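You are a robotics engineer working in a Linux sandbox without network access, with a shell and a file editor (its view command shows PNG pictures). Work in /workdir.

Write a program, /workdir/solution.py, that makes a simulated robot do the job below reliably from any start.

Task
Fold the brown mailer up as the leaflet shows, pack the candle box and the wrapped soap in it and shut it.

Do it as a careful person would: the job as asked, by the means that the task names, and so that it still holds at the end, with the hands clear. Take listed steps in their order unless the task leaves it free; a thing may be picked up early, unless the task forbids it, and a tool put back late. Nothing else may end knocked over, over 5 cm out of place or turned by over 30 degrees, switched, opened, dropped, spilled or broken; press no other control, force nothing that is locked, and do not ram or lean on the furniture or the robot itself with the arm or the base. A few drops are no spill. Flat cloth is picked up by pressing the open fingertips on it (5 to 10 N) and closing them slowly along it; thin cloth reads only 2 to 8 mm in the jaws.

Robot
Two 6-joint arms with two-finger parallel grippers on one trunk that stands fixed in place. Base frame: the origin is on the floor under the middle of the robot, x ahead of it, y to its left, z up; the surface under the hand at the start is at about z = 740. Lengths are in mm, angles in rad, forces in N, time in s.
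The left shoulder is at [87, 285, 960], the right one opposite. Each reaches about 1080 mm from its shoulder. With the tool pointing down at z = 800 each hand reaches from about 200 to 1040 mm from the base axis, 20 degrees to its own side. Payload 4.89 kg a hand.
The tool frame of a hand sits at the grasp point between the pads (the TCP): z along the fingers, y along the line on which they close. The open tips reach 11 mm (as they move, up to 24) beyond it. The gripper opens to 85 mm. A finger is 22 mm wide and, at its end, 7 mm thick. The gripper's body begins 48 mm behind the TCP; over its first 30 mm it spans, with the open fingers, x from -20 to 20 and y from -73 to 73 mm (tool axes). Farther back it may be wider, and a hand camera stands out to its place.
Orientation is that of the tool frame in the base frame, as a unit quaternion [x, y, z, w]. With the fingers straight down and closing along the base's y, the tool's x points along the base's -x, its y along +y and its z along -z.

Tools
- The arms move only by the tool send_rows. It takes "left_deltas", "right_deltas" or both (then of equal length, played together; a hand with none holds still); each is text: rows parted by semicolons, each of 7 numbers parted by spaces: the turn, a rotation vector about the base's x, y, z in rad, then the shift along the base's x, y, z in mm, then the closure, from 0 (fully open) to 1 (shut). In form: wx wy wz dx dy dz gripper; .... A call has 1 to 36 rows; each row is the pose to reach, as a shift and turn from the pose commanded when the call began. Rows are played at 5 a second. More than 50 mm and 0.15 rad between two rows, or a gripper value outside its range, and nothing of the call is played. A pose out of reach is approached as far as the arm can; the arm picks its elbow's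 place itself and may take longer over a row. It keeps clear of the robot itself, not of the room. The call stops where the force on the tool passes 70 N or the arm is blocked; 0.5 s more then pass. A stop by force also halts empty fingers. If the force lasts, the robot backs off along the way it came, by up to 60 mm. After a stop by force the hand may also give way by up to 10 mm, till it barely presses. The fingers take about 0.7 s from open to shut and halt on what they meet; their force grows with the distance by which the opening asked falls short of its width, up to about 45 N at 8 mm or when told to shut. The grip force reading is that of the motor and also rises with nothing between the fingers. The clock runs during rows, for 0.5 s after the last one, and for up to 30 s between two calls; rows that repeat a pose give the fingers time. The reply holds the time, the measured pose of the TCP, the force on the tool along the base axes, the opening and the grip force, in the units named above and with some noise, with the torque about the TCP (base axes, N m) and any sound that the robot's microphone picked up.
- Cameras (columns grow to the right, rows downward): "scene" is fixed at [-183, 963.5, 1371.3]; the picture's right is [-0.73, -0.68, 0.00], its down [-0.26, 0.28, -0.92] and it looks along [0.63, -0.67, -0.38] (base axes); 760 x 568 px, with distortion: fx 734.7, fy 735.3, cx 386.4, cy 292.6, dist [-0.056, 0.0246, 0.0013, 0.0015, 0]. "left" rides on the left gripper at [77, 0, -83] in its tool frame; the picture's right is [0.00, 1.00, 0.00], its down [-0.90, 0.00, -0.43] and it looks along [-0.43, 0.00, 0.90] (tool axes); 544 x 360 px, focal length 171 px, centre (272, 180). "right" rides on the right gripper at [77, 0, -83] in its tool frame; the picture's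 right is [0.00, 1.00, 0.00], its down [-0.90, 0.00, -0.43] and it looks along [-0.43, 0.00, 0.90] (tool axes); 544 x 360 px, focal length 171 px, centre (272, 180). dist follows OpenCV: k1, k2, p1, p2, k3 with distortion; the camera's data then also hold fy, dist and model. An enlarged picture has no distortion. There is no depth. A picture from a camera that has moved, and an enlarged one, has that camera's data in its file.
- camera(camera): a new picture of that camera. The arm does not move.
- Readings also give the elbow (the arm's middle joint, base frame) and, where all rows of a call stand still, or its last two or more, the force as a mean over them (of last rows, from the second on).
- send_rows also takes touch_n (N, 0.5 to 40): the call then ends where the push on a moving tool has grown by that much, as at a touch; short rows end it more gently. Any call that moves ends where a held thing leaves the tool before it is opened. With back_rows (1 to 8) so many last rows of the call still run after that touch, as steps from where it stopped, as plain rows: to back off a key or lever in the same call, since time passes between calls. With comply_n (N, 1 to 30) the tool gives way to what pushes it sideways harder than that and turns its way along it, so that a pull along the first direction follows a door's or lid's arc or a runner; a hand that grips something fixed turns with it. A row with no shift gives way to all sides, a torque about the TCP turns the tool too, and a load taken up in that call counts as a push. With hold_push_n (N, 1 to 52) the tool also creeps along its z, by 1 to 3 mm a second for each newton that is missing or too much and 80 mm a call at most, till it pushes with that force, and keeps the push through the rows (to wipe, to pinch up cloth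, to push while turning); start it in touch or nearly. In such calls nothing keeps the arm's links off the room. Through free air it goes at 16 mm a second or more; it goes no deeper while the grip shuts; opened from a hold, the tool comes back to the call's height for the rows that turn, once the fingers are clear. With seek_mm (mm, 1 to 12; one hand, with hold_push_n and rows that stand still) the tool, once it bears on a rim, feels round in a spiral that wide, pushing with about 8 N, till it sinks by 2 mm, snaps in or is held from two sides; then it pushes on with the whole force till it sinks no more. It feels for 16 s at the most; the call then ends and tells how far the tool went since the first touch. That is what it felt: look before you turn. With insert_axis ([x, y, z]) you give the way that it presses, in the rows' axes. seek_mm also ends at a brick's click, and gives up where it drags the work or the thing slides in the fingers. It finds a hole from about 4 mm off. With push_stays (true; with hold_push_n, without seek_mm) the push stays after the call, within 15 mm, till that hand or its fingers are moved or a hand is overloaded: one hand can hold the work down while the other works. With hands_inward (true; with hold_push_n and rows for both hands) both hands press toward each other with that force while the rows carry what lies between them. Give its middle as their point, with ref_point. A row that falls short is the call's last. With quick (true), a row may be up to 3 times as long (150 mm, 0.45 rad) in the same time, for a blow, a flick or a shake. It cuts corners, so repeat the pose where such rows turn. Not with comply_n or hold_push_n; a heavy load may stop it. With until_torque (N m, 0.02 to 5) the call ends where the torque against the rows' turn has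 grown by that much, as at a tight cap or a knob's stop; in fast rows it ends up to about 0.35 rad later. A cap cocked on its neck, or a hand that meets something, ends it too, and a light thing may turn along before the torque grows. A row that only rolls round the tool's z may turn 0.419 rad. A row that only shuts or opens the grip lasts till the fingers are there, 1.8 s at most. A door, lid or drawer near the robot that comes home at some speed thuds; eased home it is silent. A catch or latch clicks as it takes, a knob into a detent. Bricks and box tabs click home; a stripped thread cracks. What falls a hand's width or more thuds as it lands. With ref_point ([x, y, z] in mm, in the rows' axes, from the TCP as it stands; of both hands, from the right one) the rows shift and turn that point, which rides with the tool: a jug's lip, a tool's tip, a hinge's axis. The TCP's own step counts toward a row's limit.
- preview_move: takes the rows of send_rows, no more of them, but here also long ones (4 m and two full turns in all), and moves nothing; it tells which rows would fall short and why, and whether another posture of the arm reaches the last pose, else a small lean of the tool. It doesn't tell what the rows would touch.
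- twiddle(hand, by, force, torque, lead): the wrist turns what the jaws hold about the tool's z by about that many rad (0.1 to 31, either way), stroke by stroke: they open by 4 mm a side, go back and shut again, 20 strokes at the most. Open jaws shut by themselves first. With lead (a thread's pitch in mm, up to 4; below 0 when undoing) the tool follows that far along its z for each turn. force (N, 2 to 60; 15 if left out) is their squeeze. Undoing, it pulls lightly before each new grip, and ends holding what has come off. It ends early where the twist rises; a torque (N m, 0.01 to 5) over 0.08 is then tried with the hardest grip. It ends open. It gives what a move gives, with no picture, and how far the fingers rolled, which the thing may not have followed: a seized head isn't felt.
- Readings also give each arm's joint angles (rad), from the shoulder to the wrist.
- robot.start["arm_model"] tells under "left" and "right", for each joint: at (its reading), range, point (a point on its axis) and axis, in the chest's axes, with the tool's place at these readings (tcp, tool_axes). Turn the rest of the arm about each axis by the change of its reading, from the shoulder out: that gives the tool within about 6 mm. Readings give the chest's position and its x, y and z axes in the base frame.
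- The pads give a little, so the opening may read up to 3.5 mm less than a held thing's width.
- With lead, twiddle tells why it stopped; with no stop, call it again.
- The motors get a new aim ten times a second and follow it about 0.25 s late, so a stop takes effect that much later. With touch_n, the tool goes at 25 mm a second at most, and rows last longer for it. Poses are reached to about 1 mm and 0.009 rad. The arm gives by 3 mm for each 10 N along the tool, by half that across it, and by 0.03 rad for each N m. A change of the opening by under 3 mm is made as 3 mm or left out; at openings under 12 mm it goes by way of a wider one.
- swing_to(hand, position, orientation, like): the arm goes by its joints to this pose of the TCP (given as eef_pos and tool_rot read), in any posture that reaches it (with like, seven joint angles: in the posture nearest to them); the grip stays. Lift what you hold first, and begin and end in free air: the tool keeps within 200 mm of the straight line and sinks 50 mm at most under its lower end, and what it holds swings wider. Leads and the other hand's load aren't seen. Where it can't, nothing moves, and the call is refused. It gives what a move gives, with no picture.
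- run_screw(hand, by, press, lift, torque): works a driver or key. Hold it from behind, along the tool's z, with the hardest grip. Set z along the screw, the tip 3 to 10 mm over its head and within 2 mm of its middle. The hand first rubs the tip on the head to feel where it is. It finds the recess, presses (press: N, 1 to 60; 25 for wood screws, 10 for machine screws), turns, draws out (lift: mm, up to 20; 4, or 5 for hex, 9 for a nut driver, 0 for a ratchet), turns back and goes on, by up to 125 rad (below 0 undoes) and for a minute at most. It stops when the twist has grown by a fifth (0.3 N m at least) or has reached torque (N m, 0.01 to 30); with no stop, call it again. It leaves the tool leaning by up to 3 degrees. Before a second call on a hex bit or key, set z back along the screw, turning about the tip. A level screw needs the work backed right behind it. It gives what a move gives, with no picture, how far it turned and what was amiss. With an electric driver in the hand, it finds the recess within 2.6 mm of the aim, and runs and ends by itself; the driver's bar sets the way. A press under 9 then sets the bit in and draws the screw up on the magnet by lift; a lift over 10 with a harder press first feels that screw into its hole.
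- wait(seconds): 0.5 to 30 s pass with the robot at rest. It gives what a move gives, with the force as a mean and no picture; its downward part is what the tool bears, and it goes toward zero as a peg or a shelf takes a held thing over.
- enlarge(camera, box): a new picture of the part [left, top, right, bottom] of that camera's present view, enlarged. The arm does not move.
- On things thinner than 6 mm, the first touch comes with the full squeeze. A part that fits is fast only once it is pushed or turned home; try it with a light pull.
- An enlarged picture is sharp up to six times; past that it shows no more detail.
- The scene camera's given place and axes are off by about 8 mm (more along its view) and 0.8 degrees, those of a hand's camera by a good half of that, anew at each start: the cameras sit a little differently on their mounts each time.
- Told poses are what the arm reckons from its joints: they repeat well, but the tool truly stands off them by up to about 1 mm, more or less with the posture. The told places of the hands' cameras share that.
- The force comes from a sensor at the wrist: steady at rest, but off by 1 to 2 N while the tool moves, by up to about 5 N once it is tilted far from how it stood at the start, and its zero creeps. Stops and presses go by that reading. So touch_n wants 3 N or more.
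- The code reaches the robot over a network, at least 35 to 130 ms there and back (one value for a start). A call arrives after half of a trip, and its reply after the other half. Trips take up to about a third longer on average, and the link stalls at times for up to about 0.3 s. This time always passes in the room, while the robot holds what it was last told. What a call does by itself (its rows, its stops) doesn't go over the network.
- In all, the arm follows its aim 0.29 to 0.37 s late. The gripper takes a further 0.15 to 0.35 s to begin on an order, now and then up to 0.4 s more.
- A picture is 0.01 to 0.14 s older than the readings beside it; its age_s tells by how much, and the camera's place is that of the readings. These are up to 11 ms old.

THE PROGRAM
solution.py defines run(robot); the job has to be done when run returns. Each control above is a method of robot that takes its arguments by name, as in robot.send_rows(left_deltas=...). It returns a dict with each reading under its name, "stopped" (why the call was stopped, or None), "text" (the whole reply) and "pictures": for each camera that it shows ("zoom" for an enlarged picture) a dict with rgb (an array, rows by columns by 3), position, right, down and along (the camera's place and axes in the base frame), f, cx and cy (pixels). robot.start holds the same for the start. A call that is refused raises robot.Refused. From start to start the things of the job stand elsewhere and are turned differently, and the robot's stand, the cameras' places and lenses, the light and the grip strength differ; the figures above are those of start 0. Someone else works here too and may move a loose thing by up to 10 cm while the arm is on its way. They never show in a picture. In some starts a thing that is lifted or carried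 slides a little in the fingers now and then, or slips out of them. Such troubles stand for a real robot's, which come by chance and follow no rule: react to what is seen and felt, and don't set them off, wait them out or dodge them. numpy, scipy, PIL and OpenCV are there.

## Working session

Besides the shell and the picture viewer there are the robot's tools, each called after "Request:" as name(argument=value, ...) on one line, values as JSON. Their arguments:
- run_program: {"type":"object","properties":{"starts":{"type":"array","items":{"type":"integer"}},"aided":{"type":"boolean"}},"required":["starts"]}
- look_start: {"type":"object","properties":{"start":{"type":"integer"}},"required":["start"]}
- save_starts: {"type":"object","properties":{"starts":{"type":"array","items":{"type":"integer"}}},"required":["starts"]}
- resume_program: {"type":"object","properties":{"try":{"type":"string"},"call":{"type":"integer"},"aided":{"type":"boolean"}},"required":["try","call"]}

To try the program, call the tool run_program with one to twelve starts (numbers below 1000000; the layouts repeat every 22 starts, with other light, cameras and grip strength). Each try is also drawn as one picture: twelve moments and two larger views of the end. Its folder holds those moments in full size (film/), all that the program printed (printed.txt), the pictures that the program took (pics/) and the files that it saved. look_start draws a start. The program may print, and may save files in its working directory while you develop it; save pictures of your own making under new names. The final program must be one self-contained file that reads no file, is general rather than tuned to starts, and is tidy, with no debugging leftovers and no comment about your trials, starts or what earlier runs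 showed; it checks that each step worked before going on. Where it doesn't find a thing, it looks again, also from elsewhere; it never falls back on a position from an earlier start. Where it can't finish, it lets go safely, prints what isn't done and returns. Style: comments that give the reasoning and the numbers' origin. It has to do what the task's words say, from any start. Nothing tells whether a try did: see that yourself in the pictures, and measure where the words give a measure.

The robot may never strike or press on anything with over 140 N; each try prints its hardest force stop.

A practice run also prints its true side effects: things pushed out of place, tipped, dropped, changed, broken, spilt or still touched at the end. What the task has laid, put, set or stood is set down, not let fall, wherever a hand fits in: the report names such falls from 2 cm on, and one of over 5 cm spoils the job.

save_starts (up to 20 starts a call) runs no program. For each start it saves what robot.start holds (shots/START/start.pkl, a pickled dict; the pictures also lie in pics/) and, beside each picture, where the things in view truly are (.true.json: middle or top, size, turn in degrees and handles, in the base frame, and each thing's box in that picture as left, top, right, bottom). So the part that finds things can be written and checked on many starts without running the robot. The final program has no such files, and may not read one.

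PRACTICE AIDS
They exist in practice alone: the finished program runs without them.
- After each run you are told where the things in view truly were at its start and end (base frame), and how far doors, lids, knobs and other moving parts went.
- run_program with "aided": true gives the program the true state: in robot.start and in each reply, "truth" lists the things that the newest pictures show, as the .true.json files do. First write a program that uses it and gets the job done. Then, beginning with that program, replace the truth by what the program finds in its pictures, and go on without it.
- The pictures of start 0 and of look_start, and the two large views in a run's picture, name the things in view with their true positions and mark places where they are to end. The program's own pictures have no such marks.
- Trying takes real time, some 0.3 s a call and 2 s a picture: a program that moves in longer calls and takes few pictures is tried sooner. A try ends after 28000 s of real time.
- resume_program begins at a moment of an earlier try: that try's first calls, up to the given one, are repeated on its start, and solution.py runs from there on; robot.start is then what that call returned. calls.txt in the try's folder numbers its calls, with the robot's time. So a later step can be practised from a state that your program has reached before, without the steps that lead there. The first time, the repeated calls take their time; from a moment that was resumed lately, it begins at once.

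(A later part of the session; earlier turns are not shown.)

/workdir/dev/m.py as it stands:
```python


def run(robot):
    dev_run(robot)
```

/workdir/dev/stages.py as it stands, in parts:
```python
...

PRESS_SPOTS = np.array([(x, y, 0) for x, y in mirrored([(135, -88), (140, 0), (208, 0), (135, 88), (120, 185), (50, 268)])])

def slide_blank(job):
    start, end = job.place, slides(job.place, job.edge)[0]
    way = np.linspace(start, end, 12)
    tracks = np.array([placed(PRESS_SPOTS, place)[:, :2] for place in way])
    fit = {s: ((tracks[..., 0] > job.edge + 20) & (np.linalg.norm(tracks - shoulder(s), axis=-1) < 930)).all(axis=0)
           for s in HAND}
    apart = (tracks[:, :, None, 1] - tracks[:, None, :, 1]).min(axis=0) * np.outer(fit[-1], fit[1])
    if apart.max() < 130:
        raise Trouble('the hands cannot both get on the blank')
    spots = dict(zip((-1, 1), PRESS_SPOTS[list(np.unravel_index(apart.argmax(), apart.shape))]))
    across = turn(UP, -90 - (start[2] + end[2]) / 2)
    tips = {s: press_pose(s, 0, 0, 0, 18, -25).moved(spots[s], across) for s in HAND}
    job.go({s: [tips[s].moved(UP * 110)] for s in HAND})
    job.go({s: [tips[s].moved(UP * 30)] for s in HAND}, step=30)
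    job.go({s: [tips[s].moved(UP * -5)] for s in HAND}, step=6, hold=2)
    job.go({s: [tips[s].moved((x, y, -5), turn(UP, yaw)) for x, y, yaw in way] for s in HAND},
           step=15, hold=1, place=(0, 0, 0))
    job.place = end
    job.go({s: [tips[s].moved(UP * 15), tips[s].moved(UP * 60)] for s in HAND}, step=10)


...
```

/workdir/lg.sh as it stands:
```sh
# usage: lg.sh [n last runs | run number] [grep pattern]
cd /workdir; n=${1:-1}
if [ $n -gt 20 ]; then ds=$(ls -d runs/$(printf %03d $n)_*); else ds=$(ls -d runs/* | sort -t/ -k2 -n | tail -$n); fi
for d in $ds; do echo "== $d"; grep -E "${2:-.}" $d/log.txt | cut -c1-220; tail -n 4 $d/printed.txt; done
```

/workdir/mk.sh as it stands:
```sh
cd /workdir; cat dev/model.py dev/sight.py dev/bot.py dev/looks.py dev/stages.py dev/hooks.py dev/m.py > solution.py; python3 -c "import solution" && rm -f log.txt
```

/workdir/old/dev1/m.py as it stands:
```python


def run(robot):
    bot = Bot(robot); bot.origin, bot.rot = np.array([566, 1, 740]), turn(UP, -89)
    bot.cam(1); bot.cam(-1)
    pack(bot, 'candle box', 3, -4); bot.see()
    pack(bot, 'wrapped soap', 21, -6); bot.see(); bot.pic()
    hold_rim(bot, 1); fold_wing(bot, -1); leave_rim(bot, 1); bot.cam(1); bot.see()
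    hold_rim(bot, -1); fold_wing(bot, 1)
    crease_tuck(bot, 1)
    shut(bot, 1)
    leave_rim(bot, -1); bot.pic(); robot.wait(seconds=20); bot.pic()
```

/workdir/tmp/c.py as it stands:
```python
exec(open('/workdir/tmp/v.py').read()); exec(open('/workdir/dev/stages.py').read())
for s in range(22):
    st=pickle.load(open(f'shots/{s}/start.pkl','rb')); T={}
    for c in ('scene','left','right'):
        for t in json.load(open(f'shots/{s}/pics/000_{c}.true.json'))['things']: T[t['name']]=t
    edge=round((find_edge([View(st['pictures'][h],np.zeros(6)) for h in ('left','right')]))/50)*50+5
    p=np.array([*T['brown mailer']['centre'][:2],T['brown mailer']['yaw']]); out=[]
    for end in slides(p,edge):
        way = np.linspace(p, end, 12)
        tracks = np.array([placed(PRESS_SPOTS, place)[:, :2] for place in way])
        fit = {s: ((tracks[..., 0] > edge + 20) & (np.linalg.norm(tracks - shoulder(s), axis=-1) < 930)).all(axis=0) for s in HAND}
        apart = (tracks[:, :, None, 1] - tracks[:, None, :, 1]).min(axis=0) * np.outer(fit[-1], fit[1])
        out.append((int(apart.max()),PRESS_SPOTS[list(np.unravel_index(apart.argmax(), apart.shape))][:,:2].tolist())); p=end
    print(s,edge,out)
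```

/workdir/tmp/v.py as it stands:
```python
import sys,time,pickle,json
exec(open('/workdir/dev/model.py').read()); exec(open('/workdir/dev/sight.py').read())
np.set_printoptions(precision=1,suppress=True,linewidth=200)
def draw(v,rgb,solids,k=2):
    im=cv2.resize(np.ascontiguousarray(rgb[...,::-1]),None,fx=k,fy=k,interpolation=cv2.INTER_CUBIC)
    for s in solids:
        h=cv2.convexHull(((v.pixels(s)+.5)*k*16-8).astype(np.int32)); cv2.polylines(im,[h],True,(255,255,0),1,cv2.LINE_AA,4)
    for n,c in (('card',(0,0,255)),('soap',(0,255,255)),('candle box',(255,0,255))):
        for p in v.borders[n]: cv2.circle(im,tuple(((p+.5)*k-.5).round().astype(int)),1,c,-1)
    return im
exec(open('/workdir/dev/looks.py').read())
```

```bash
cd /workdir && sed -i 's/mirrored(\[(135, -88), (140, 0)/mirrored([(60, -100), (135, -88), (140, 0)/; s/axis=-1) < 930/axis=-1) < 970/; s/press_pose(s, 0, 0, 0, 18, -25)/press_pose(s, 0, 0, 0, 18, -50)/' dev/stages.py && sed -i 's/< 930/< 970/' tmp/c.py && python3 tmp/c.py | sed -n '5p;10p;17p;19p;21p'
```

```text
4 505 [(347, [[50, 268], [-60, -100]]), (362, [[-50, 268], [135, -88]]), (328, [[-120, 185], [208, 0]])]
9 555 [(320, [[-60, -100], [-50, 268]]), (327, [[-208, 0], [120, 185]])]
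16 605 [(352, [[50, 268], [-60, -100]]), (366, [[-50, 268], [135, -88]]), (328, [[-120, 185], [208, 0]])]
18 555 [(318, [[50, 268], [60, -100]]), (328, [[-120, 185], [208, 0]])]
20 455 [(343, [[50, 268], [-60, -100]]), (370, [[-50, 268], [135, -88]]), (328, [[-120, 185], [208, 0]])]
```

```bash
cd /workdir && sh mk.sh
```

```text
(no output)
```

Request:
run_program(starts=[8,9,7,16], aided=true)

```text
start 8: the program ran to its end; ended at 98 s after 48 calls; force stops 0; side effects: farm mailer front is still touched; picture: runs/048_start8/film.png
truly, at the start (base frame, mm): brown mailer middle [751.0, 10.0, 741.0], turned -128.0 degrees; candle box middle [1009.0, 254.0, 749.0], turned -123.0 degrees; brown mailer inside top [754.0, 7.0, 743.0], turned -128.0 degrees; wrapped soap middle [844.0, -429.0, 750.0], turned 54.0 degrees; brown mailer right back ear middle [741.0, -151.0, 741.0], turned to 0.0 degrees (shut 90.0, open 0.0); brown mailer right lid wing middle [821.0, -200.0, 741.0], turned to 0.0 degrees (shut 90.0, open 0.0); brown mailer right inner wall middle [621.0, -154.0, 741.0], turned to 0.0 degrees (shut 90.0, open 0.0); brown mailer right wall top middle [642.0, -127.0, 741.0], turned to 0.0 degrees (shut 90.0, open 0.0); brown mailer right outer wall middle [664.0, -100.0, 741.0], turned to 0.0 degrees (shut 90.0, open 0.0); brown mailer back wall middle [824.0, -48.0, 741.0], turned to -0.0 degrees (shut 90.0, open 0.0); brown mailer lid middle [896.0, -105.0, 741.0], turned to -0.0 degrees (shut 90.0, open 0.0); brown mailer right front ear middle [597.0, -37.0, 741.0], turned to -0.0 degrees (shut 90.0, open 0.0); brown mailer front wall middle [678.0, 68.0, 741.0], turned to 0.0 degrees (shut 90.0, open 0.0); brown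 mailer left front ear middle [762.0, 171.0, 741.0], turned to -0.0 degrees (shut 90.0, open 0.0); brown mailer tuck flap middle [964.0, -160.0, 741.0], turned to -0.0 degrees (shut 90.0, open 0.0); brown mailer left outer wall middle [838.0, 119.0, 741.0], turned to 0.0 degrees (shut 90.0, open 0.0)
truly, at the end (base frame, mm): brown mailer middle [686.0, 9.0, 741.0], turned -93.0 degrees; candle box middle [906.0, 431.0, 749.0], turned -123.0 degrees; brown mailer inside top [690.0, 9.0, 743.0], turned -93.0 degrees; wrapped soap middle [844.0, -429.0, 750.0], turned 54.0 degrees; brown mailer front wall middle [649.0, 11.0, 761.0], turned to 140.5 degrees (shut 90.0, open 0.0); brown mailer left front ear middle [653.0, 143.0, 763.0], turned to -6.5 degrees (shut 90.0, open 0.0); brown mailer left outer wall middle [693.0, 149.0, 742.0], turned to 0.0 degrees (shut 90.0, open 0.0); brown mailer back wall middle [779.0, 4.0, 741.0], turned to -0.0 degrees (shut 90.0, open 0.0); brown mailer left wall top middle [695.0, 184.0, 742.0], turned to -0.0 degrees (shut 90.0, open 0.0); brown mailer left back ear middle [785.0, 137.0, 742.0], turned to 0.0 degrees (shut 90.0, open 0.0); brown mailer left inner wall middle [697.0, 218.0, 742.0], turned to 0.0 degrees (shut 90.0, open 0.0); brown mailer right front ear middle [639.0, -121.0, 763.0], turned to -6.5 degrees (shut 90.0, open 0.0); brown mailer right outer wall middle [679.0, -131.0, 742.0], turned to 0.0 degrees (shut 90.0, open 0.0); brown mailer lid middle [870.0, 0.0, 742.0], turned to 0.0 degrees (shut 90.0, open 0.0); brown mailer right back ear middle [771.0, -128.0, 742.0], turned to 0.1 degrees (shut 90.0, open 0.0); brown mailer left lid wing middle [878.0, 120.0, 742.0], turned to 0.0 degrees (shut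 90.0, open 0.0)
truly, parts that move: brown mailer right back ear turns from 90 (shut) to 0 (open) degrees: 0 at the start, 0 to 0.1 on the way, 0.1 at the end; brown mailer right lid wing turns from 90 (shut) to 0 (open) degrees: 0 at the start, 0 to 0.1 on the way, 0.1 at the end; brown mailer right inner wall turns from 90 (shut) to 0 (open) degrees: 0 at the start, 0 to 0 on the way, 0 at the end; brown mailer right wall top turns from 90 (shut) to 0 (open) degrees: 0 at the start, 0 to 0 on the way, -0 at the end; brown mailer right outer wall turns from 90 (shut) to 0 (open) degrees: 0 at the start, 0 to 0 on the way, 0 at the end; brown mailer back wall turns from 90 (shut) to 0 (open) degrees: -0 at the start, -0 to 0.5 on the way, -0 at the end; brown mailer lid turns from 90 (shut) to 0 (open) degrees: -0 at the start, -0 to -0 on the way, 0 at the end; brown mailer right front ear turns from 90 (shut) to 0 (open) degrees: -0 at the start, -6.5 to -0 on the way, -6.5 at the end

start 9: the program ran to its end; ended at 36 s after 21 calls; force stops 0; side effects: none; picture: runs/048_start9/film.png
truly, at the start (base frame, mm): brown mailer middle [805.0, -85.0, 741.0], turned 152.0 degrees; candle box middle [683.0, 271.0, 749.0], turned 146.0 degrees; brown mailer inside top [804.0, -89.0, 743.0], turned 152.0 degrees; wrapped soap middle [816.0, -378.0, 750.0], turned 169.0 degrees; brown mailer right lid wing middle [612.0, -193.0, 741.0], turned to 0.0 degrees (shut 90.0, open 0.0); brown mailer tuck flap middle [678.0, -326.0, 741.0], turned to -0.0 degrees (shut 90.0, open 0.0); brown mailer lid middle [719.0, -248.0, 741.0], turned to -0.0 degrees (shut 90.0, open 0.0); brown mailer right back ear middle [645.0, -104.0, 741.0],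 turned to 0.0 degrees (shut 90.0, open 0.0); brown mailer back wall middle [762.0, -168.0, 741.0], turned to -0.0 degrees (shut 90.0, open 0.0); brown mailer right inner wall middle [621.0, 13.0, 741.0], turned to 0.0 degrees (shut 90.0, open 0.0); brown mailer left lid wing middle [825.0, -306.0, 741.0], turned to 0.0 degrees (shut 90.0, open 0.0); brown mailer right front ear middle [732.0, 58.0, 741.0], turned to -0.0 degrees (shut 90.0, open 0.0); brown mailer right wall top middle [651.0, -3.0, 741.0], turned to 0.0 degrees (shut 90.0, open 0.0); brown mailer right outer wall middle [682.0, -20.0, 741.0], turned to 0.0 degrees (shut 90.0, open 0.0); brown mailer left back ear middle [879.0, -229.0, 741.0], turned to 0.0 degrees (shut 90.0, open 0.0); brown mailer front wall middle [849.0, -3.0, 741.0], turned to 0.0 degrees (shut 90.0, open 0.0)
truly, at the end (base frame, mm): brown mailer middle [805.0, -85.0, 741.0], turned 152.0 degrees; candle box middle [719.0, 427.0, 749.0], turned 146.0 degrees; brown mailer inside top [804.0, -89.0, 743.0], turned 152.0 degrees; wrapped soap middle [817.0, -377.0, 750.0], turned 169.0 degrees; brown mailer left lid wing middle [825.0, -306.0, 741.0], turned to 0.0 degrees (shut 90.0, open 0.0); brown mailer tuck flap middle [678.0, -326.0, 741.0], turned to -0.0 degrees (shut 90.0, open 0.0); brown mailer lid middle [719.0, -248.0, 741.0], turned to -0.0 degrees (shut 90.0, open 0.0); stamp tin lid middle [1015.0, -600.0, 778.0], turned -90.0 degrees; stamp tin middle [1015.0, -600.0, 760.0], turned -90.0 degrees; brown mailer left back ear middle [879.0, -229.0, 741.0], turned to 0.0 degrees (shut 90.0, open 0.0); brown mailer back wall middle [762.0, -168.0, 741.0], turned to -0.0 degrees (shut 90.0, open 0.0); brown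 mailer right lid wing middle [612.0, -193.0, 741.0], turned to 0.0 degrees (shut 90.0, open 0.0); brown mailer left wall top middle [960.0, -168.0, 741.0], turned to 0.0 degrees (shut 90.0, open 0.0); brown mailer left outer wall middle [929.0, -151.0, 741.0], turned to 0.0 degrees (shut 90.0, open 0.0); brown mailer left inner wall middle [990.0, -184.0, 741.0], turned to 0.0 degrees (shut 90.0, open 0.0); brown mailer right front ear middle [732.0, 58.0, 741.0], turned to -0.0 degrees (shut 90.0, open 0.0)
truly, parts that move: brown mailer right lid wing turns from 90 (shut) to 0 (open) degrees: 0 at the start, 0 to 0 on the way, 0 at the end; brown mailer tuck flap turns from 90 (shut) to 0 (open) degrees: -0 at the start, -0 to -0 on the way, -0 at the end; brown mailer lid turns from 90 (shut) to 0 (open) degrees: -0 at the start, -0 to -0 on the way, -0 at the end; brown mailer right back ear turns from 90 (shut) to 0 (open) degrees: 0 at the start, 0 to 0 on the way, 0 at the end; brown mailer back wall turns from 90 (shut) to 0 (open) degrees: -0 at the start, -0 to -0 on the way, -0 at the end; brown mailer right inner wall turns from 90 (shut) to 0 (open) degrees: 0 at the start, 0 to 0 on the way, 0 at the end; brown mailer left lid wing turns from 90 (shut) to 0 (open) degrees: 0 at the start, 0 to 0 on the way, 0 at the end; brown mailer right front ear turns from 90 (shut) to 0 (open) degrees: -0 at the start, -0 to -0 on the way, -0 at the end

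start 7: the program ran to its end; ended at 626 s after 271 calls; force stops 1, the hardest at 96 N; side effects: none; picture: runs/048_start7/film.png
truly, at the start (base frame, mm): brown mailer middle [655.0, -25.0, 741.0], turned 3.0 degrees; candle box middle [717.0, 411.0, 749.0], turned -152.0 degrees; brown mailer inside top [655.0, -21.0, 743.0], turned 3.0 degrees; wrapped soap middle [703.0, -387.0, 750.0], turned -78.0 degrees; brown mailer left lid wing middle [524.0, 153.0, 741.0], turned to 0.0 degrees (shut 90.0, open 0.0); brown mailer lid middle [644.0, 159.0, 741.0], turned to -0.0 degrees (shut 90.0, open 0.0); brown mailer left back ear middle [518.0, 59.0, 741.0], turned to 0.0 degrees (shut 90.0, open 0.0); brown mailer tuck flap middle [639.0, 247.0, 741.0], turned to -0.0 degrees (shut 90.0, open 0.0); brown mailer back wall middle [650.0, 68.0, 741.0], turned to -0.0 degrees (shut 90.0, open 0.0); brown mailer left outer wall middle [516.0, -33.0, 741.0], turned to -0.0 degrees (shut 90.0, open 0.0); brown mailer left wall top middle [481.0, -35.0, 741.0], turned to -0.0 degrees (shut 90.0, open 0.0); brown mailer left inner wall middle [447.0, -37.0, 741.0], turned to -0.0 degrees (shut 90.0, open 0.0); brown mailer right lid wing middle [765.0, 167.0, 741.0], turned to 0.0 degrees (shut 90.0, open 0.0); brown mailer front wall middle [661.0, -117.0, 741.0], turned to 0.0 degrees (shut 90.0, open 0.0); brown mailer left front ear middle [529.0, -124.0, 741.0], turned to -0.0 degrees (shut 90.0, open 0.0); brown mailer right back ear middle [782.0, 75.0, 741.0], turned to 0.0 degrees (shut 90.0, open 0.0)
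truly, at the end (base frame, mm): brown mailer middle [672.0, -3.0, 741.0], turned -81.0 degrees; candle box middle [661.0, -3.0, 752.0], turned 98.0 degrees; wrapped soap middle [658.0, -5.0, 771.0], turned -82.0 degrees; brown mailer left lid wing middle [661.0, 93.0, 837.0], turned to 90.7 degrees (shut 90.0, open 0.0); brown mailer right lid wing middle [691.0, -98.0, 837.0], turned to 91.6 degrees (shut 90.0, open 0.0); brown mailer left wall top middle [655.0, 101.0, 804.0], turned to 92.7 degrees (shut 90.0, open 0.0); brown mailer right wall top middle [688.0, -107.0, 804.0], turned to 93.3 degrees (shut 90.0, open 0.0); brown mailer left outer wall middle [655.0, 104.0, 773.0], turned to 89.6 degrees (shut 90.0, open 0.0); brown mailer right outer wall middle [689.0, -110.0, 773.0], turned to 89.6 degrees (shut 90.0, open 0.0); brown mailer left inner wall middle [656.0, 97.0, 773.0], turned to 86.6 degrees (shut 90.0, open 0.0); brown mailer right inner wall middle [688.0, -103.0, 773.0], turned to 86.0 degrees (shut 90.0, open 0.0); brown mailer tuck flap middle [630.0, -10.0, 889.0], turned to 66.3 degrees (shut 90.0, open 0.0); brown mailer lid middle [694.0, 0.0, 851.0], turned to 39.0 degrees (shut 90.0, open 0.0); brown mailer front wall middle [611.0, -13.0, 773.0], turned to 89.4 degrees (shut 90.0, open 0.0); brown mailer back wall middle [732.0, 6.0, 773.0], turned to 90.3 degrees (shut 90.0, open 0.0); stamp tin lid middle [915.0, -550.0, 778.0], turned -90.0 degrees
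truly, parts that move: brown mailer left lid wing turns from 90 (shut) to 0 (open) degrees: 0 at the start, -1.7 to 171.7 on the way, 90.7 at the end; brown mailer lid turns from 90 (shut) to 0 (open) degrees: -0 at the start, -7.3 to 71.9 on the way, 39 at the end; brown mailer left back ear turns from 90 (shut) to 0 (open) degrees: 0 at the start, -17.6 to 160.2 on the way, 89.5 at the end; brown mailer tuck flap turns from 90 (shut) to 0 (open) degrees: -0 at the start, -0.2 to 119 on the way, 66.3 at the end; brown mailer back wall turns from 90 (shut) to 0 (open) degrees: -0 at the start, -0 to 145.4 on the way, 90.3 at the end; brown mailer left outer wall turns from 90 (shut) to 0 (open) degrees: -0 at the start, -0 to 90.4 on the way, 89.6 at the end; brown mailer left wall top turns from 90 (shut) to 0 (open) degrees: -0 at the start, -0.3 to 98.8 on the way, 92.7 at the end; brown mailer left inner wall turns from 90 (shut) to 0 (open) degrees: -0 at the start, -0 to 109.3 on the way, 86.6 at the end

start 16: the program ran to its end; ended at 661 s after 279 calls; force stops 1, the hardest at 86 N; side effects: none; picture: runs/048_start16/film.png
truly, at the start (base frame, mm): brown mailer middle [842.0, 71.0, 741.0], turned 40.0 degrees; candle box middle [790.0, 405.0, 749.0], turned 13.0 degrees; brown mailer inside top [840.0, 74.0, 743.0], turned 40.0 degrees; wrapped soap middle [839.0, -248.0, 750.0], turned 5.0 degrees; brown mailer left inner wall middle [681.0, -63.0, 741.0], turned to 0.0 degrees (shut 90.0, open 0.0); brown mailer left wall top middle [707.0, -41.0, 741.0], turned to 0.0 degrees (shut 90.0, open 0.0); brown mailer left outer wall middle [734.0, -19.0, 741.0], turned to 0.0 degrees (shut 90.0, open 0.0); brown mailer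 left front ear middle [799.0, -84.0, 741.0], turned to -0.0 degrees (shut 90.0, open 0.0); brown mailer left back ear middle [682.0, 57.0, 741.0], turned to 0.0 degrees (shut 90.0, open 0.0); brown mailer left lid wing middle [631.0, 137.0, 741.0], turned to 0.0 degrees (shut 90.0, open 0.0); brown mailer front wall middle [901.0, -1.0, 741.0], turned to 0.0 degrees (shut 90.0, open 0.0); brown mailer back wall middle [783.0, 142.0, 741.0], turned to -0.0 degrees (shut 90.0, open 0.0)
truly, at the end (base frame, mm): brown mailer right wall top middle [688.0, -103.0, 804.0], turned to 93.5 degrees (shut 90.0, open 0.0); brown mailer left wall top middle [685.0, 107.0, 804.0], turned to 94.0 degrees (shut 90.0, open 0.0); brown mailer right outer wall middle [688.0, -107.0, 773.0], turned to 89.6 degrees (shut 90.0, open 0.0); brown mailer left outer wall middle [685.0, 110.0, 773.0], turned to 89.6 degrees (shut 90.0, open 0.0); brown mailer right lid wing middle [687.0, -95.0, 781.0], turned to 91.4 degrees (shut 90.0, open 0.0); brown mailer left lid wing middle [684.0, 98.0, 781.0], turned to 91.3 degrees (shut 90.0, open 0.0); brown mailer left inner wall middle [685.0, 103.0, 773.0], turned to 85.4 degrees (shut 90.0, open 0.0); brown mailer lid middle [687.0, 2.0, 805.0], turned to 88.5 degrees (shut 90.0, open 0.0); brown mailer tuck flap middle [628.0, 1.0, 777.0], turned to 91.1 degrees (shut 90.0, open 0.0); brown mailer front wall middle [625.0, 1.0, 773.0], turned to 89.2 degrees (shut 90.0, open 0.0)
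truly, parts that move: brown mailer left inner wall turns from 90 (shut) to 0 (open) degrees: 0 at the start, 0 to 109.2 on the way, 85.4 at the end; brown mailer left wall top turns from 90 (shut) to 0 (open) degrees: 0 at the start, -0.3 to 99.2 on the way, 94 at the end; brown mailer left outer wall turns from 90 (shut) to 0 (open) degrees: 0 at the start, 0 to 90.4 on the way, 89.6 at the end; brown mailer left front ear turns from 90 (shut) to 0 (open) degrees: -0 at the start, -9 to 160.3 on the way, 89.5 at the end; brown mailer left back ear turns from 90 (shut) to 0 (open) degrees: 0 at the start, -17 to 160.8 on the way, 89.6 at the end; brown mailer left lid wing turns from 90 (shut) to 0 (open) degrees: 0 at the start, -1 to 172 on the way, 91.3 at the end; brown mailer front wall turns from 90 (shut) to 0 (open) degrees: 0 at the start, 0 to 141.7 on the way, 89.2 at the end; brown mailer back wall turns from 90 (shut) to 0 (open) degrees: -0 at the start, -0 to 145 on the way, 91.2 at the end
```

```bash
cd /workdir; sh lg.sh 4 'STEP|LOOK|TROUBLE|>>|\*'
```

```text
== runs/048_start16
STEP 0 survey from call 0 t=0
  LOOK survey 838.1 64.0 39.5 err -3.9 -7.0 -0.5  edge 604.0 0.0 0.0 0.0 0.0 0.0 0.0; 0.0 0.0 0.0 0.0 0.0 0.0;
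STEP 1 align from call 3 t=3
      * soap [838.0, -248.0, 751.0] -> [838.0, -248.0, 777.0] 5.0 tilt 0
      * soap [838.0, -248.0, 777.0] -> [838.0, -401.0, 762.0] 5.0 tilt 0
  LOOK look 783.0 13.4 10.9 err -3.0 -4.6 -0.1 
  LOOK look 737.0 -7.6 -32.0 err -0.0 -5.6 -0.0 
  LOOK look 695.2 -8.0 -80.7 err 0.2 -4.0 -0.7 
  LOOK look 678.8 -1.3 -87.9 err -2.2 -4.3 0.1 
STEP 2 calibrate from call 45 t=89
  LOOK calibrate 680.9 4.4 -87.9 err -0.1 1.4 0.1  edge 604.0 0.8 2.2 9.4 0.2 0.3 -0.1; 3.7 3.4 -0.2 0.1 0.5 0.1;
STEP 3 align from call 54 t=102
STEP 4 fold_front from call 54 t=102
  LOOK look 681.1 5.3 -87.9 err 0.1 1.3 0.1 F=74/75
STEP 5 fold_back from call 70 t=143
  LOOK look 681.5 8.7 -87.1 err -0.5 1.7 -0.1 F=74/75 L=1/1 Rbe=-6/-6 Lbe=-5/-6 Rfe=-0/-1 Lfe=-0/-1 B=78/78
STEP 6 slide_in from call 97 t=217
  LOOK look 680.8 2.4 -89.5 err -0.2 1.4 -0.5 F=74/75 L=0/0 Rbe=-6/-6 Lbe=-5/-6 Rfe=0/-1 Lfe=1/-1 B=74/73
STEP 7 fold_ears 1 from call 106 t=236
  LOOK look 681.4 2.4 -89.6 err 0.4 1.4 -0.6 F=72/66 L=-0/0 Rbe=85/84 Lbe=-5/-6 Rfe=85/84 Lfe=-5/-1 B=67/66
STEP 8 fold_ears -1 from call 120 t=278
  LOOK look 681.8 2.2 -89.5 err -0.2 1.2 -0.5 F=70/66 L=1/0 Rbe=85/84 Lbe=84/84 Rfe=84/84 Lfe=79/84 B=67/66
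STEP 9 fold_side 1 from call 134 t=319
      >> heard: click, click
      >> stopped in row 6 (right hand): the force on the tool passed its limit at 86 N (the readings are from after the stop); the commanded pose is now the measured one
  LOOK look 686.2 3.6 -89.4 err 0.2 0.6 -0.4 F=90/91 L=-1/-2 Rbe=90/90 Lbe=82/83 Rfe=90/90 Lfe=79/82 B=91/90 Ro=93/90 Rt=85/94 Ri=85/86
STEP 10 fold_side -1 from call 167 t=404
      >> heard: click, click
  LOOK look 689.3 3.2 -89.7 err 0.3 1.2 0.3 F=89/90 L=-1/-1 Rbe=90/90 Lbe=90/90 Rfe=90/90 Lfe=90/90 B=90/89 Ro=93/90 Rt=85/94 Ri=85/86 Lo=90/90 Lt=95/94 Li=85/85
STEP 11 pack candle box from call 191 t=468
      * candle box [790.0, 405.0, 751.0] -> [791.0, 406.0, 841.0] 13.0 tilt 0
      * candle box [791.0, 406.0, 841.0] -> [685.0, 3.0, 841.0] -89.0 tilt 0
      * candle box [685.0, 3.0, 841.0] -> [686.0, 4.0, 772.0] -89.0 tilt 0
      * candle box [686.0, 4.0, 772.0] -> [686.0, 4.0, 757.0] -89.0 tilt 0
  LOOK look 688.6 3.4 -89.9 err 0.6 1.4 0.1 F=89/89 L=-1/-2 Rbe=90/90 Lbe=90/90 Rfe=90/90 Lfe=90/90 B=89/89 Ro=93/90 Rt=86/94 Ri=85/86 Lo=91/90 Lt=96/94 Li=85/85
STEP 12 pack soap from call 207 t=497
      * soap [838.0, -399.0, 751.0] -> [838.0, -399.0, 842.0] 4.0 tilt 0
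      * soap [838.0, -399.0, 842.0] -> [683.0, 2.0, 842.0] 90.0 tilt 0
      * soap [683.0, 2.0, 842.0] -> [683.0, 2.0, 791.0] 90.0 tilt 0
      * soap [683.0, 2.0, 791.0] -> [683.0, 2.0, 776.0] 90.0 tilt 0
  LOOK look 688.6 3.2 -89.9 err 0.6 1.2 0.1 F=89/89 L=-1/-2 Rbe=90/90 Lbe=90/90 Rfe=90/90 Lfe=90/90 B=89/89 Ro=93/90 Rt=86/94 Ri=85/86 Lo=90/90 Lt=96/94 Li=85/85
STEP 13 fold_wing -1 from call 223 t=525
  LOOK look 687.1 4.7 -88.7 err 0.1 0.7 0.3 F=89/89 L=-1/-2 Rbe=90/90 Lbe=90/90 Rfe=90/90 Lfe=90/90 B=89/89 Ro=93/90 Rt=86/94 Ri=85/86 Lo=91/90 Lt=96/94 Li=85/85 Lw=88/91
STEP 14 fold_wing 1 from call 234 t=554
  LOOK look 686.1 3.5 -89.6 err 1.1 0.5 -0.6 F=89/89 L=-2/-1 Rbe=90/90 Lbe=90/90 Rfe=90/90 Lfe=90/90 B=90/89 Ro=93/90 Rt=86/94 Ri=85/86 Lo=90/90 Lt=96/94 Li=85/85 Lw=86/91 Rw=94/91
STEP 15 crease_tuck from call 245 t=584
  LOOK look 687.3 3.3 -89.2 err 0.3 1.3 -0.2 F=89/90 L=25/26 Rbe=90/90 Lbe=90/90 Rfe=90/90 Lfe=90/90 B=92/90 Ro=93/90 Rt=86/94 Ri=85/86 Lo=91/90 Lt=96/94 Li=85/85 Lw=88/91 Rw=91/91 T=42/41
STEP 16 shut from call 261 t=621
  LOOK look 687.0 2.8 -89.3 err 0.0 0.8 -0.3 F=90/89 L=85/88 Rbe=90/90 Lbe=90/90 Rfe=90/90 Lfe=90/90 B=92/91 Ro=93/90 Rt=87/94 Ri=85/86 Lo=91/90 Lt=96/94 Li=85/85 Lw=88/91 Rw=91/91 T=90/91
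== runs/048_start7
STEP 0 survey from call 0 t=0
  LOOK survey 658.4 -21.3 3.1 err 3.4 3.7 0.1  edge 460.0 0.0 0.0 0.0 0.0 0.0 0.0; 0.0 0.0 0.0 0.0 0.0 0.0;
STEP 1 align from call 3 t=2
      * soap [708.0, -386.0, 751.0] -> [709.0, -386.0, 777.0] -78.0 tilt 0
      * soap [709.0, -386.0, 777.0] -> [606.0, -404.0, 761.0] -78.0 tilt 0
  LOOK look 613.0 -10.9 -30.9 err -2.0 1.1 -0.9 
  LOOK look 564.7 -11.6 -70.7 err 1.7 1.4 0.3 
  LOOK look 542.1 -2.4 -87.0 err 3.1 1.6 0.0 
STEP 2 calibrate from call 37 t=73
  LOOK calibrate 540.1 -3.9 -86.9 err 1.1 0.1 0.1  edge 458.0 4.3 -4.3 6.5 -0.1 0.2 -0.5; -1.9 -0.6 -8.6 -0.2 0.3 -0.4;
STEP 3 align from call 46 t=85
STEP 4 fold_front from call 46 t=85
  LOOK look 541.8 -2.6 -86.4 err 0.8 -0.6 0.6 F=75/76
STEP 5 fold_back from call 62 t=127
  LOOK look 541.1 1.9 -84.6 err 1.1 -0.1 0.4 F=75/75 L=1/1 Rbe=-6/-6 Lbe=-6/-6 Rfe=-2/-3 Lfe=-4/-3 B=77/77
STEP 6 slide_in from call 89 t=197
  LOOK look 628.3 2.4 -89.9 err 1.3 -0.6 0.1 F=75/76 L=1/1 Rbe=-6/-6 Lbe=-6/-6 Rfe=-2/-3 Lfe=-1/-3 B=74/73
STEP 7 fold_ears 1 from call 98 t=214
  LOOK look 628.3 2.5 -90.0 err 0.3 -0.5 -0.0 F=66/66 L=2/1 Rbe=85/84 Lbe=-6/-6 Rfe=84/84 Lfe=-2/-3 B=66/66
STEP 8 fold_ears -1 from call 112 t=250
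  LOOK look 628.9 2.2 -90.1 err 0.9 0.2 -0.1 F=66/66 L=0/1 Rbe=85/84 Lbe=88/86 Rfe=83/83 Lfe=90/84 B=66/65
STEP 9 fold_side 1 from call 126 t=289
      >> heard: click, click
      >> stopped in row 3 (right hand): the force on the tool passed its limit at 96 N (the readings are from after the stop); the commanded pose is now the measured one
  LOOK look 635.0 2.2 -89.6 err 1.0 0.2 0.4 F=90/91 L=-0/-2 Rbe=90/90 Lbe=89/83 Rfe=90/90 Lfe=90/80 B=89/90 Ro=90/90 Rt=95/94 Ri=85/86
STEP 10 fold_side -1 from call 159 t=374
      >> heard: click, click
  LOOK look 636.6 2.1 -89.6 err 1.6 0.1 0.4 F=89/90 L=1/-1 Rbe=90/90 Lbe=90/90 Rfe=90/90 Lfe=90/90 B=89/90 Ro=90/90 Rt=95/94 Ri=85/86 Lo=93/90 Lt=85/94 Li=85/86
STEP 11 pack candle box from call 183 t=440
      * candle box [717.0, 410.0, 750.0] -> [717.0, 410.0, 840.0] -152.0 tilt 0
      * candle box [717.0, 410.0, 840.0] -> [632.0, 2.0, 840.0] 90.0 tilt 0
      * candle box [632.0, 2.0, 840.0] -> [632.0, 2.0, 771.0] 90.0 tilt 0
      * candle box [632.0, 2.0, 771.0] -> [632.0, 2.0, 756.0] 90.0 tilt 1
  LOOK look 636.0 1.4 -89.5 err 1.0 0.4 0.5 F=89/89 L=1/-2 Rbe=90/90 Lbe=90/90 Rfe=90/90 Lfe=90/90 B=88/89 Ro=90/90 Rt=95/94 Ri=85/86 Lo=93/90 Lt=85/94 Li=85/86
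STEP 12 pack soap from call 199 t=469
      * soap [606.0, -404.0, 751.0] -> [606.0, -403.0, 842.0] -78.0 tilt 0
      * soap [606.0, -403.0, 842.0] -> [630.0, 1.0, 841.0] -90.0 tilt 0
      * soap [630.0, 1.0, 841.0] -> [630.0, 0.0, 791.0] -90.0 tilt 0
      * soap [630.0, 0.0, 791.0] -> [630.0, 0.0, 776.0] -90.0 tilt 0
  LOOK look 636.0 1.6 -89.4 err 1.0 0.6 0.6 F=89/89 L=1/-2 Rbe=90/90 Lbe=90/90 Rfe=90/90 Lfe=90/90 B=88/89 Ro=90/90 Rt=95/94 Ri=85/86 Lo=93/90 Lt=85/94 Li=85/86
STEP 13 fold_wing -1 from call 215 t=496
  LOOK look 634.5 2.9 -88.2 err 1.5 0.9 0.8 F=89/89 L=-1/-2 Rbe=90/90 Lbe=90/90 Rfe=90/90 Lfe=90/90 B=89/89 Ro=90/90 Rt=95/94 Ri=85/86 Lo=93/90 Lt=85/94 Li=85/86 Lw=92/91
STEP 14 fold_wing 1 from call 226 t=525
  LOOK look 632.9 1.9 -89.1 err 0.9 0.9 -0.1 F=89/89 L=-2/-1 Rbe=90/90 Lbe=90/90 Rfe=90/90 Lfe=90/90 B=90/89 Ro=90/90 Rt=95/94 Ri=85/86 Lo=93/90 Lt=85/94 Li=85/86 Lw=92/91 Rw=89/92
STEP 15 crease_tuck from call 237 t=553
  LOOK look 634.1 2.2 -88.8 err 1.1 1.2 0.2 F=89/90 L=25/27 Rbe=90/90 Lbe=90/90 Rfe=90/90 Lfe=90/90 B=91/89 Ro=90/90 Rt=95/93 Ri=85/86 Lo=93/90 Lt=86/93 Li=85/86 Lw=90/91 Rw=87/92 T=41/40
STEP 16 shut from call 253 t=587
      * candle box [629.0, 2.0, 752.0] -> [654.0, -3.0, 752.0] 98.0 tilt 0
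      * soap [627.0, 0.0, 771.0] -> [652.0, -5.0, 771.0] -82.0 tilt 0
  LOOK look 672.9 -3.2 -80.7 err 0.9 -0.2 0.3 F=89/89 L=39/43 Rbe=90/90 Lbe=90/90 Rfe=90/90 Lfe=90/90 B=91/90 Ro=92/90 Rt=95/93 Ri=85/86 Lo=92/90 Lt=86/93 Li=85/87 Lw=90/91 Rw=87/92 T=67/66
== runs/048_start8
STEP 0 survey from call 0 t=0
  LOOK survey 750.0 11.7 -128.3 err -1.0 1.7 -0.3  edge 608.0 0.0 0.0 0.0 0.0 0.0 0.0; 0.0 0.0 0.0 0.0 0.0 0.0;
STEP 1 align from call 3 t=2
      * candle box [1010.0, 253.0, 751.0] -> [1010.0, 253.0, 775.0] -122.0 tilt 0
      * candle box [1010.0, 253.0, 775.0] -> [905.0, 432.0, 761.0] -122.0 tilt 0
  LOOK look 711.1 -0.1 -103.7 err 0.1 -7.1 0.3 
  LOOK look 688.9 1.0 -93.2 err 0.9 -7.0 -0.2 
STEP 2 calibrate from call 29 t=56
  LOOK calibrate 688.7 8.0 -93.2 err 0.7 0.0 -0.2  edge 606.0 5.7 -0.8 10.1 0.0 0.5 0.1; -1.8 -0.7 -5.9 -0.1 0.0 -0.2;
STEP 3 align from call 38 t=69
STEP 4 fold_front from call 38 t=69
      >> left hand out of reach, approached as far as the arm can: row 23 (row 23: joint 3 at its end (1 is at the shoulder); short by 5.0 mm and 0.07 rad)
TROUBLE left hand out of reach, approached as far as the arm can: row 23 (row 23: joint 3 at its end (1 is at the shoulder); short by 5.0 mm and 0.07 rad)
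== runs/048_start9
STEP 0 survey from call 0 t=0
  LOOK survey 805.2 -85.1 151.6 err 0.2 -0.1 -0.4  edge 552.0 0.0 0.0 0.0 0.0 0.0 0.0; 0.0 0.0 0.0 0.0 0.0 0.0;
STEP 1 align from call 3 t=2
      * candle box [685.0, 275.0, 749.0] -> [685.0, 275.0, 775.0] 146.0 tilt 0
      * candle box [685.0, 275.0, 775.0] -> [719.0, 427.0, 760.0] 146.0 tilt 0
TROUBLE the soap slipped out
```

```bash
cd /workdir && cat mk.sh lg.sh && wc -l dev/*.py && cat dev/model.py dev/bot.py
```

```text
cd /workdir; cat dev/model.py dev/sight.py dev/bot.py dev/looks.py dev/stages.py dev/hooks.py dev/m.py > solution.py; python3 -c "import solution" && rm -f log.txt
# usage: lg.sh [n last runs | run number] [grep pattern]
cd /workdir; n=${1:-1}
if [ $n -gt 20 ]; then ds=$(ls -d runs/$(printf %03d $n)_*); else ds=$(ls -d runs/* | sort -t/ -k2 -n | tail -$n); fi
for d in $ds; do echo "== $d"; grep -E "${2:-.}" $d/log.txt | cut -c1-220; tail -n 4 $d/printed.txt; done
   82 dev/bot.py
   26 dev/chk.py
   18 dev/e1.py
   24 dev/e10.py
   24 dev/e2.py
   26 dev/e3.py
   24 dev/e4.py
   23 dev/e5.py
   29 dev/e6.py
   32 dev/e7.py
   37 dev/e8.py
   22 dev/e9.py
   76 dev/hooks.py
   59 dev/kin.py
   66 dev/lib0.py
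   88 dev/looks.py
    4 dev/m.py
  150 dev/model.py
   96 dev/sight.py
  453 dev/stages.py
 1359 total
import re

import cv2
import numpy as np
from scipy.ndimage import map_coordinates
from scipy.optimize import least_squares
from scipy.spatial.transform import Rotation

TABLE = 740.0
UP = np.array([0.0, 0.0, 1.0])
HAND = {1: 'right', -1: 'left'}
GOODS = {'candle box': (150, 48, 18), 'soap': (85, 52, 21)}


class Trouble(Exception):
    """A step did not go as planned."""


def unit(v):
    v = np.asarray(v, float)
    return v / np.linalg.norm(v)


def turn(axis, degrees):
    return cv2.Rodrigues(unit(axis) * np.radians(degrees))[0]


def wrapped(degrees, period=360):
    return (degrees + period / 2) % period - period / 2


def placed(points, place):
    """Points of a thing that stands on the table at place = (x, y, yaw), in the base frame."""
    return points @ turn(UP, place[2]).T + [place[0], place[1], TABLE]


def mirrored(half):
    return half + [(-x, y) for x, y in half[::-1]]


def make_panels():
    panels = {
        'base': (None, (0, 0), (1, 0), mirrored([(108, -61.5), (108, 61.5)])),
        'front': ('base', (0, -61.5), (-1, 0), mirrored([(105, -61.5), (105, -124)])),
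        'back': ('base', (0, 61.5), (1, 0), mirrored([(105, 61.5), (105, 124.3)])),
        'lid': ('back', (0, 124.3), (1, 0), mirrored([(97, 124.3), (97, 244.1)])),
        'tuck': ('lid', (0, 244.1), (1, 0), mirrored([(92, 244.1), (92, 277), (87, 291), (73, 298)])),
    }
    ear = [(105, 63.5), (159, 63.5), (162, 66), (162, 106), (136, 119), (105, 121)]
    right = {
        'front ear': ('front', 105, [(x, -y) for x, y in ear]),
        'back ear': ('back', 105, ear),
        'outer': ('base', 108.2, [(108.2, -62.5), (171.4, -62.5), (171.4, 62.5), (108.2, 62.5)]),
        'top': ('outer', 171.4, [(171.4, -58.5), (178, -58.5), (178, 58.5), (171.4, 58.5)]),
        'inner': ('top', 178, [(178, -58.5), (238.5, -56), (238.5, 56), (178, 58.5)]),
        'wing': ('lid', 97.1, [(97.1, 126), (110, 129), (126, 140), (151, 175), (151, 215), (97.1, 236)]),
    }
    for side in (1, -1):
        for name, (parent, x, outline) in right.items():
            parent = (parent, side) if parent in right else parent
            panels[name, side] = (parent, (side * x, 0), (0, -side), [(side * a, b) for a, b in outline])
    return panels


PANELS = make_panels()


def folded(panel, angles):
    """Rotation and shift that take a panel of the flat blank to its folded place."""
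    parent, (x, y), (ax, ay), _ = PANELS[panel]
    if parent is None:
        return np.eye(3), np.zeros(3)
    rot, shift = folded(parent, angles)
    own, pivot = turn((ax, ay, 0), angles.get(panel, 0)), np.array([x, y, 1.5])
    return rot @ own, shift + rot @ (pivot - own @ pivot)


def spot(panel, angles, x, y, z=1.5):
    rot, shift = folded(panel, angles)
    return rot @ [x, y, z] + shift


def slab(outline, height):
    return np.array([(x, y, z) for z in (0, height) for x, y in outline], float)


SLABS = {panel: slab(outline, 3) for panel, (*_, outline) in PANELS.items()}


def mailer_solids(angles):
    """Corners of each panel, with the creases at these angles."""
    return [SLABS[panel] @ rot.T + shift for panel in PANELS for rot, shift in [folded(panel, angles)]]


def cuboid(length, width, height):
    return slab(mirrored([(length / 2, -width / 2), (length / 2, width / 2)]), height)


def tip_reach(width):
    return np.sqrt(57.5 ** 2 - (width / 2 - 5.5) ** 2) - 33.0


def axes(z, x):
    z = unit(z)
    x = unit(np.asarray(x, float) - z * (z @ x))
    return np.column_stack([x, np.cross(z, x), z])


def aim(side, lean, toward, camera):
    """Tool axes: wrist leaning by `lean` toward azimuth `toward`; camera at azimuth `camera` before the lean."""
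    way = lambda a: np.array([side * np.cos(np.radians(a)), np.sin(np.radians(a)), 0.0])
    return turn(np.cross(UP, way(toward)), lean) @ axes(-UP, way(camera))


class Pose:
    """Tool pose by its TCP, axes and opening."""

    def __init__(self, point, rot, width):
        self.point, self.rot, self.width = np.array(point, float), rot, float(width)

    def moved(self, shift=(0, 0, 0), rot=np.eye(3), about=(0, 0, 0), width=None):
        point = rot @ (self.point - about) + about + np.asarray(shift, float)
        return Pose(point, rot @ self.rot, self.width if width is None else width)

    def backed(self, by, width=None):
        return self.moved(-by * self.rot[:, 2], width=width)

    def tip(self):
        return self.point + self.rot[:, 2] * tip_reach(self.width)


def tips_at(point, rot, width, finger=None):
    """Pose with the middle between the fingertips at point, or the inner edge of the tip that lies toward `finger`."""
    y = 0 if finger is None else np.sign(rot[:, 1] @ finger) * width / 2
    return Pose(np.asarray(point, float) - rot @ [0, y, tip_reach(width)], rot, width)


def rod_at(point, normal, rot):
    """Shut fingers whose nearest corner touches the face with this outward normal at point."""
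    x, y, z = np.asarray(normal) @ rot
    clear = max(11 * abs(x) + 7 * abs(y), 7.5 * abs(x) + 13.2 * abs(y) + 7 * z)
    return tips_at(point + clear * np.asarray(normal), rot, 0)


def finger_at(point, normal, rot, width, finger):
    """One open finger, the one toward `finger`, touching the face with this outward normal at point."""
    x, y, z = np.asarray(normal) @ rot
    y *= -np.sign(rot[:, 1] @ finger)
    clear = max(11 * abs(x) + max(0, 7 * y), 7.5 * abs(x) + 13.2 * y + 7 * z)
    return tips_at(point + clear * np.asarray(normal), rot, width, finger)


class Job:
    """The robot's hands and cameras, and what is known about the things."""

    def __init__(self, robot):
        self.robot, self.reading, self.clicked = robot, robot.start, False
        self.told = {side: self.measured(side) for side in HAND}
        self.mounts = {side: np.zeros(6) for side in HAND}
        self.place, self.angles, self.goods, self.edge, self.views = None, {}, {}, None, []

    def read(self, side, name):
        return self.reading[f'{HAND[side]}_{name}']

    def measured(self, side):
        width = self.read(side, 'grip_width')
        rot = Rotation.from_quat(self.read(side, 'tool_rot')).as_matrix()
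        return Pose(self.read(side, 'eef_pos'), rot, 0 if width < 12 else min(85, width))

    def resync(self, side):
        self.told[side] = self.measured(side).moved(width=self.told[side].width)

    def at(self, side, place=None):
        x, y, yaw = self.place if place is None else place
        return self.told[side].moved((-x, -y, -TABLE)).moved(rot=turn(UP, -yaw))

    def height(self, side):
        return self.measured(side).tip()[2] - TABLE

    def push(self, side):
        return self.read(side, 'ft_force')[2]

    def view(self, side):
        return View(self.robot.camera(camera=HAND[side])['pictures'][HAND[side]], self.mounts[side])

    def rows(self, side, path, step):
        """Poses from the commanded one through the path, within the limits of a row."""
        if (np.linalg.norm(self.read(side, 'ft_force')) < 3
                and np.linalg.norm(self.measured(side).point - self.told[side].point) > 2.5):
            self.resync(side)
        rows = [self.told[side]]
        for b in path:
            a = rows[-1]
            swing = Rotation.from_matrix(b.rot @ a.rot.T).as_rotvec()
            count = int(max(np.linalg.norm(b.point - a.point) / step, np.linalg.norm(swing) / 0.14)) + 1
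            rows += [Pose(a.point + k * (b.point - a.point), cv2.Rodrigues(k * swing)[0] @ a.rot,
                          a.width + k * (b.width - a.width)) for k in np.arange(1, count + 1) / count]
        return rows[1:]

    def deltas(self, side, rows):
        a = self.told[side]
        return ';'.join(' '.join(f'{v:.4f}' for v in (*Rotation.from_matrix(b.rot @ a.rot.T).as_rotvec(),
                                                      *(b.point - a.point), np.clip(1 - b.width / 85, 0, 1)))
                        for b in rows)

    def go(self, paths, step=45, hold=0, place=None, **options):
        """Move the hands along paths given in the mailer's frame, or in that of `place`. Tells if a touch ended it."""
        x, y, yaw = self.place if place is None else place
        paths = {side: [pose.moved((x, y, TABLE), turn(UP, yaw)) for pose in path + path[-1:] * hold]
                 for side, path in paths.items()}
        while any(paths.values()):
            rows = {side: self.rows(side, path, step) for side, path in paths.items()}
            count = max(map(len, rows.values()))
            rows = {side: own + own[-1:] * (count - len(own)) for side, own in rows.items()}
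            reply = self.reading = self.robot.send_rows(
                **{f'{HAND[side]}_deltas': self.deltas(side, own[:36]) for side, own in rows.items()}, **options)
            self.clicked |= 'click' in reply['text']
            stop = re.search(r'stopped in row (\d+).*', reply['text'])
            short = re.search(r'.*out of reach.*', reply['text'])
            played = min(int(stop[1]) if stop else 36, count)
            for side, own in rows.items():
                self.told[side] = own[played - 1]
                if reply['stopped'] or short or 'hold_push_n' in options:
                    self.resync(side)
            if stop and 'as much as was asked' in stop[0]:
                return True
            if stop and 'held thing left' in stop[0]:
                played -= 1
            elif reply['stopped'] or short:
                raise Trouble(reply['stopped'] or short[0])
            paths = {side: own[played:] for side, own in rows.items()}
        return False
```

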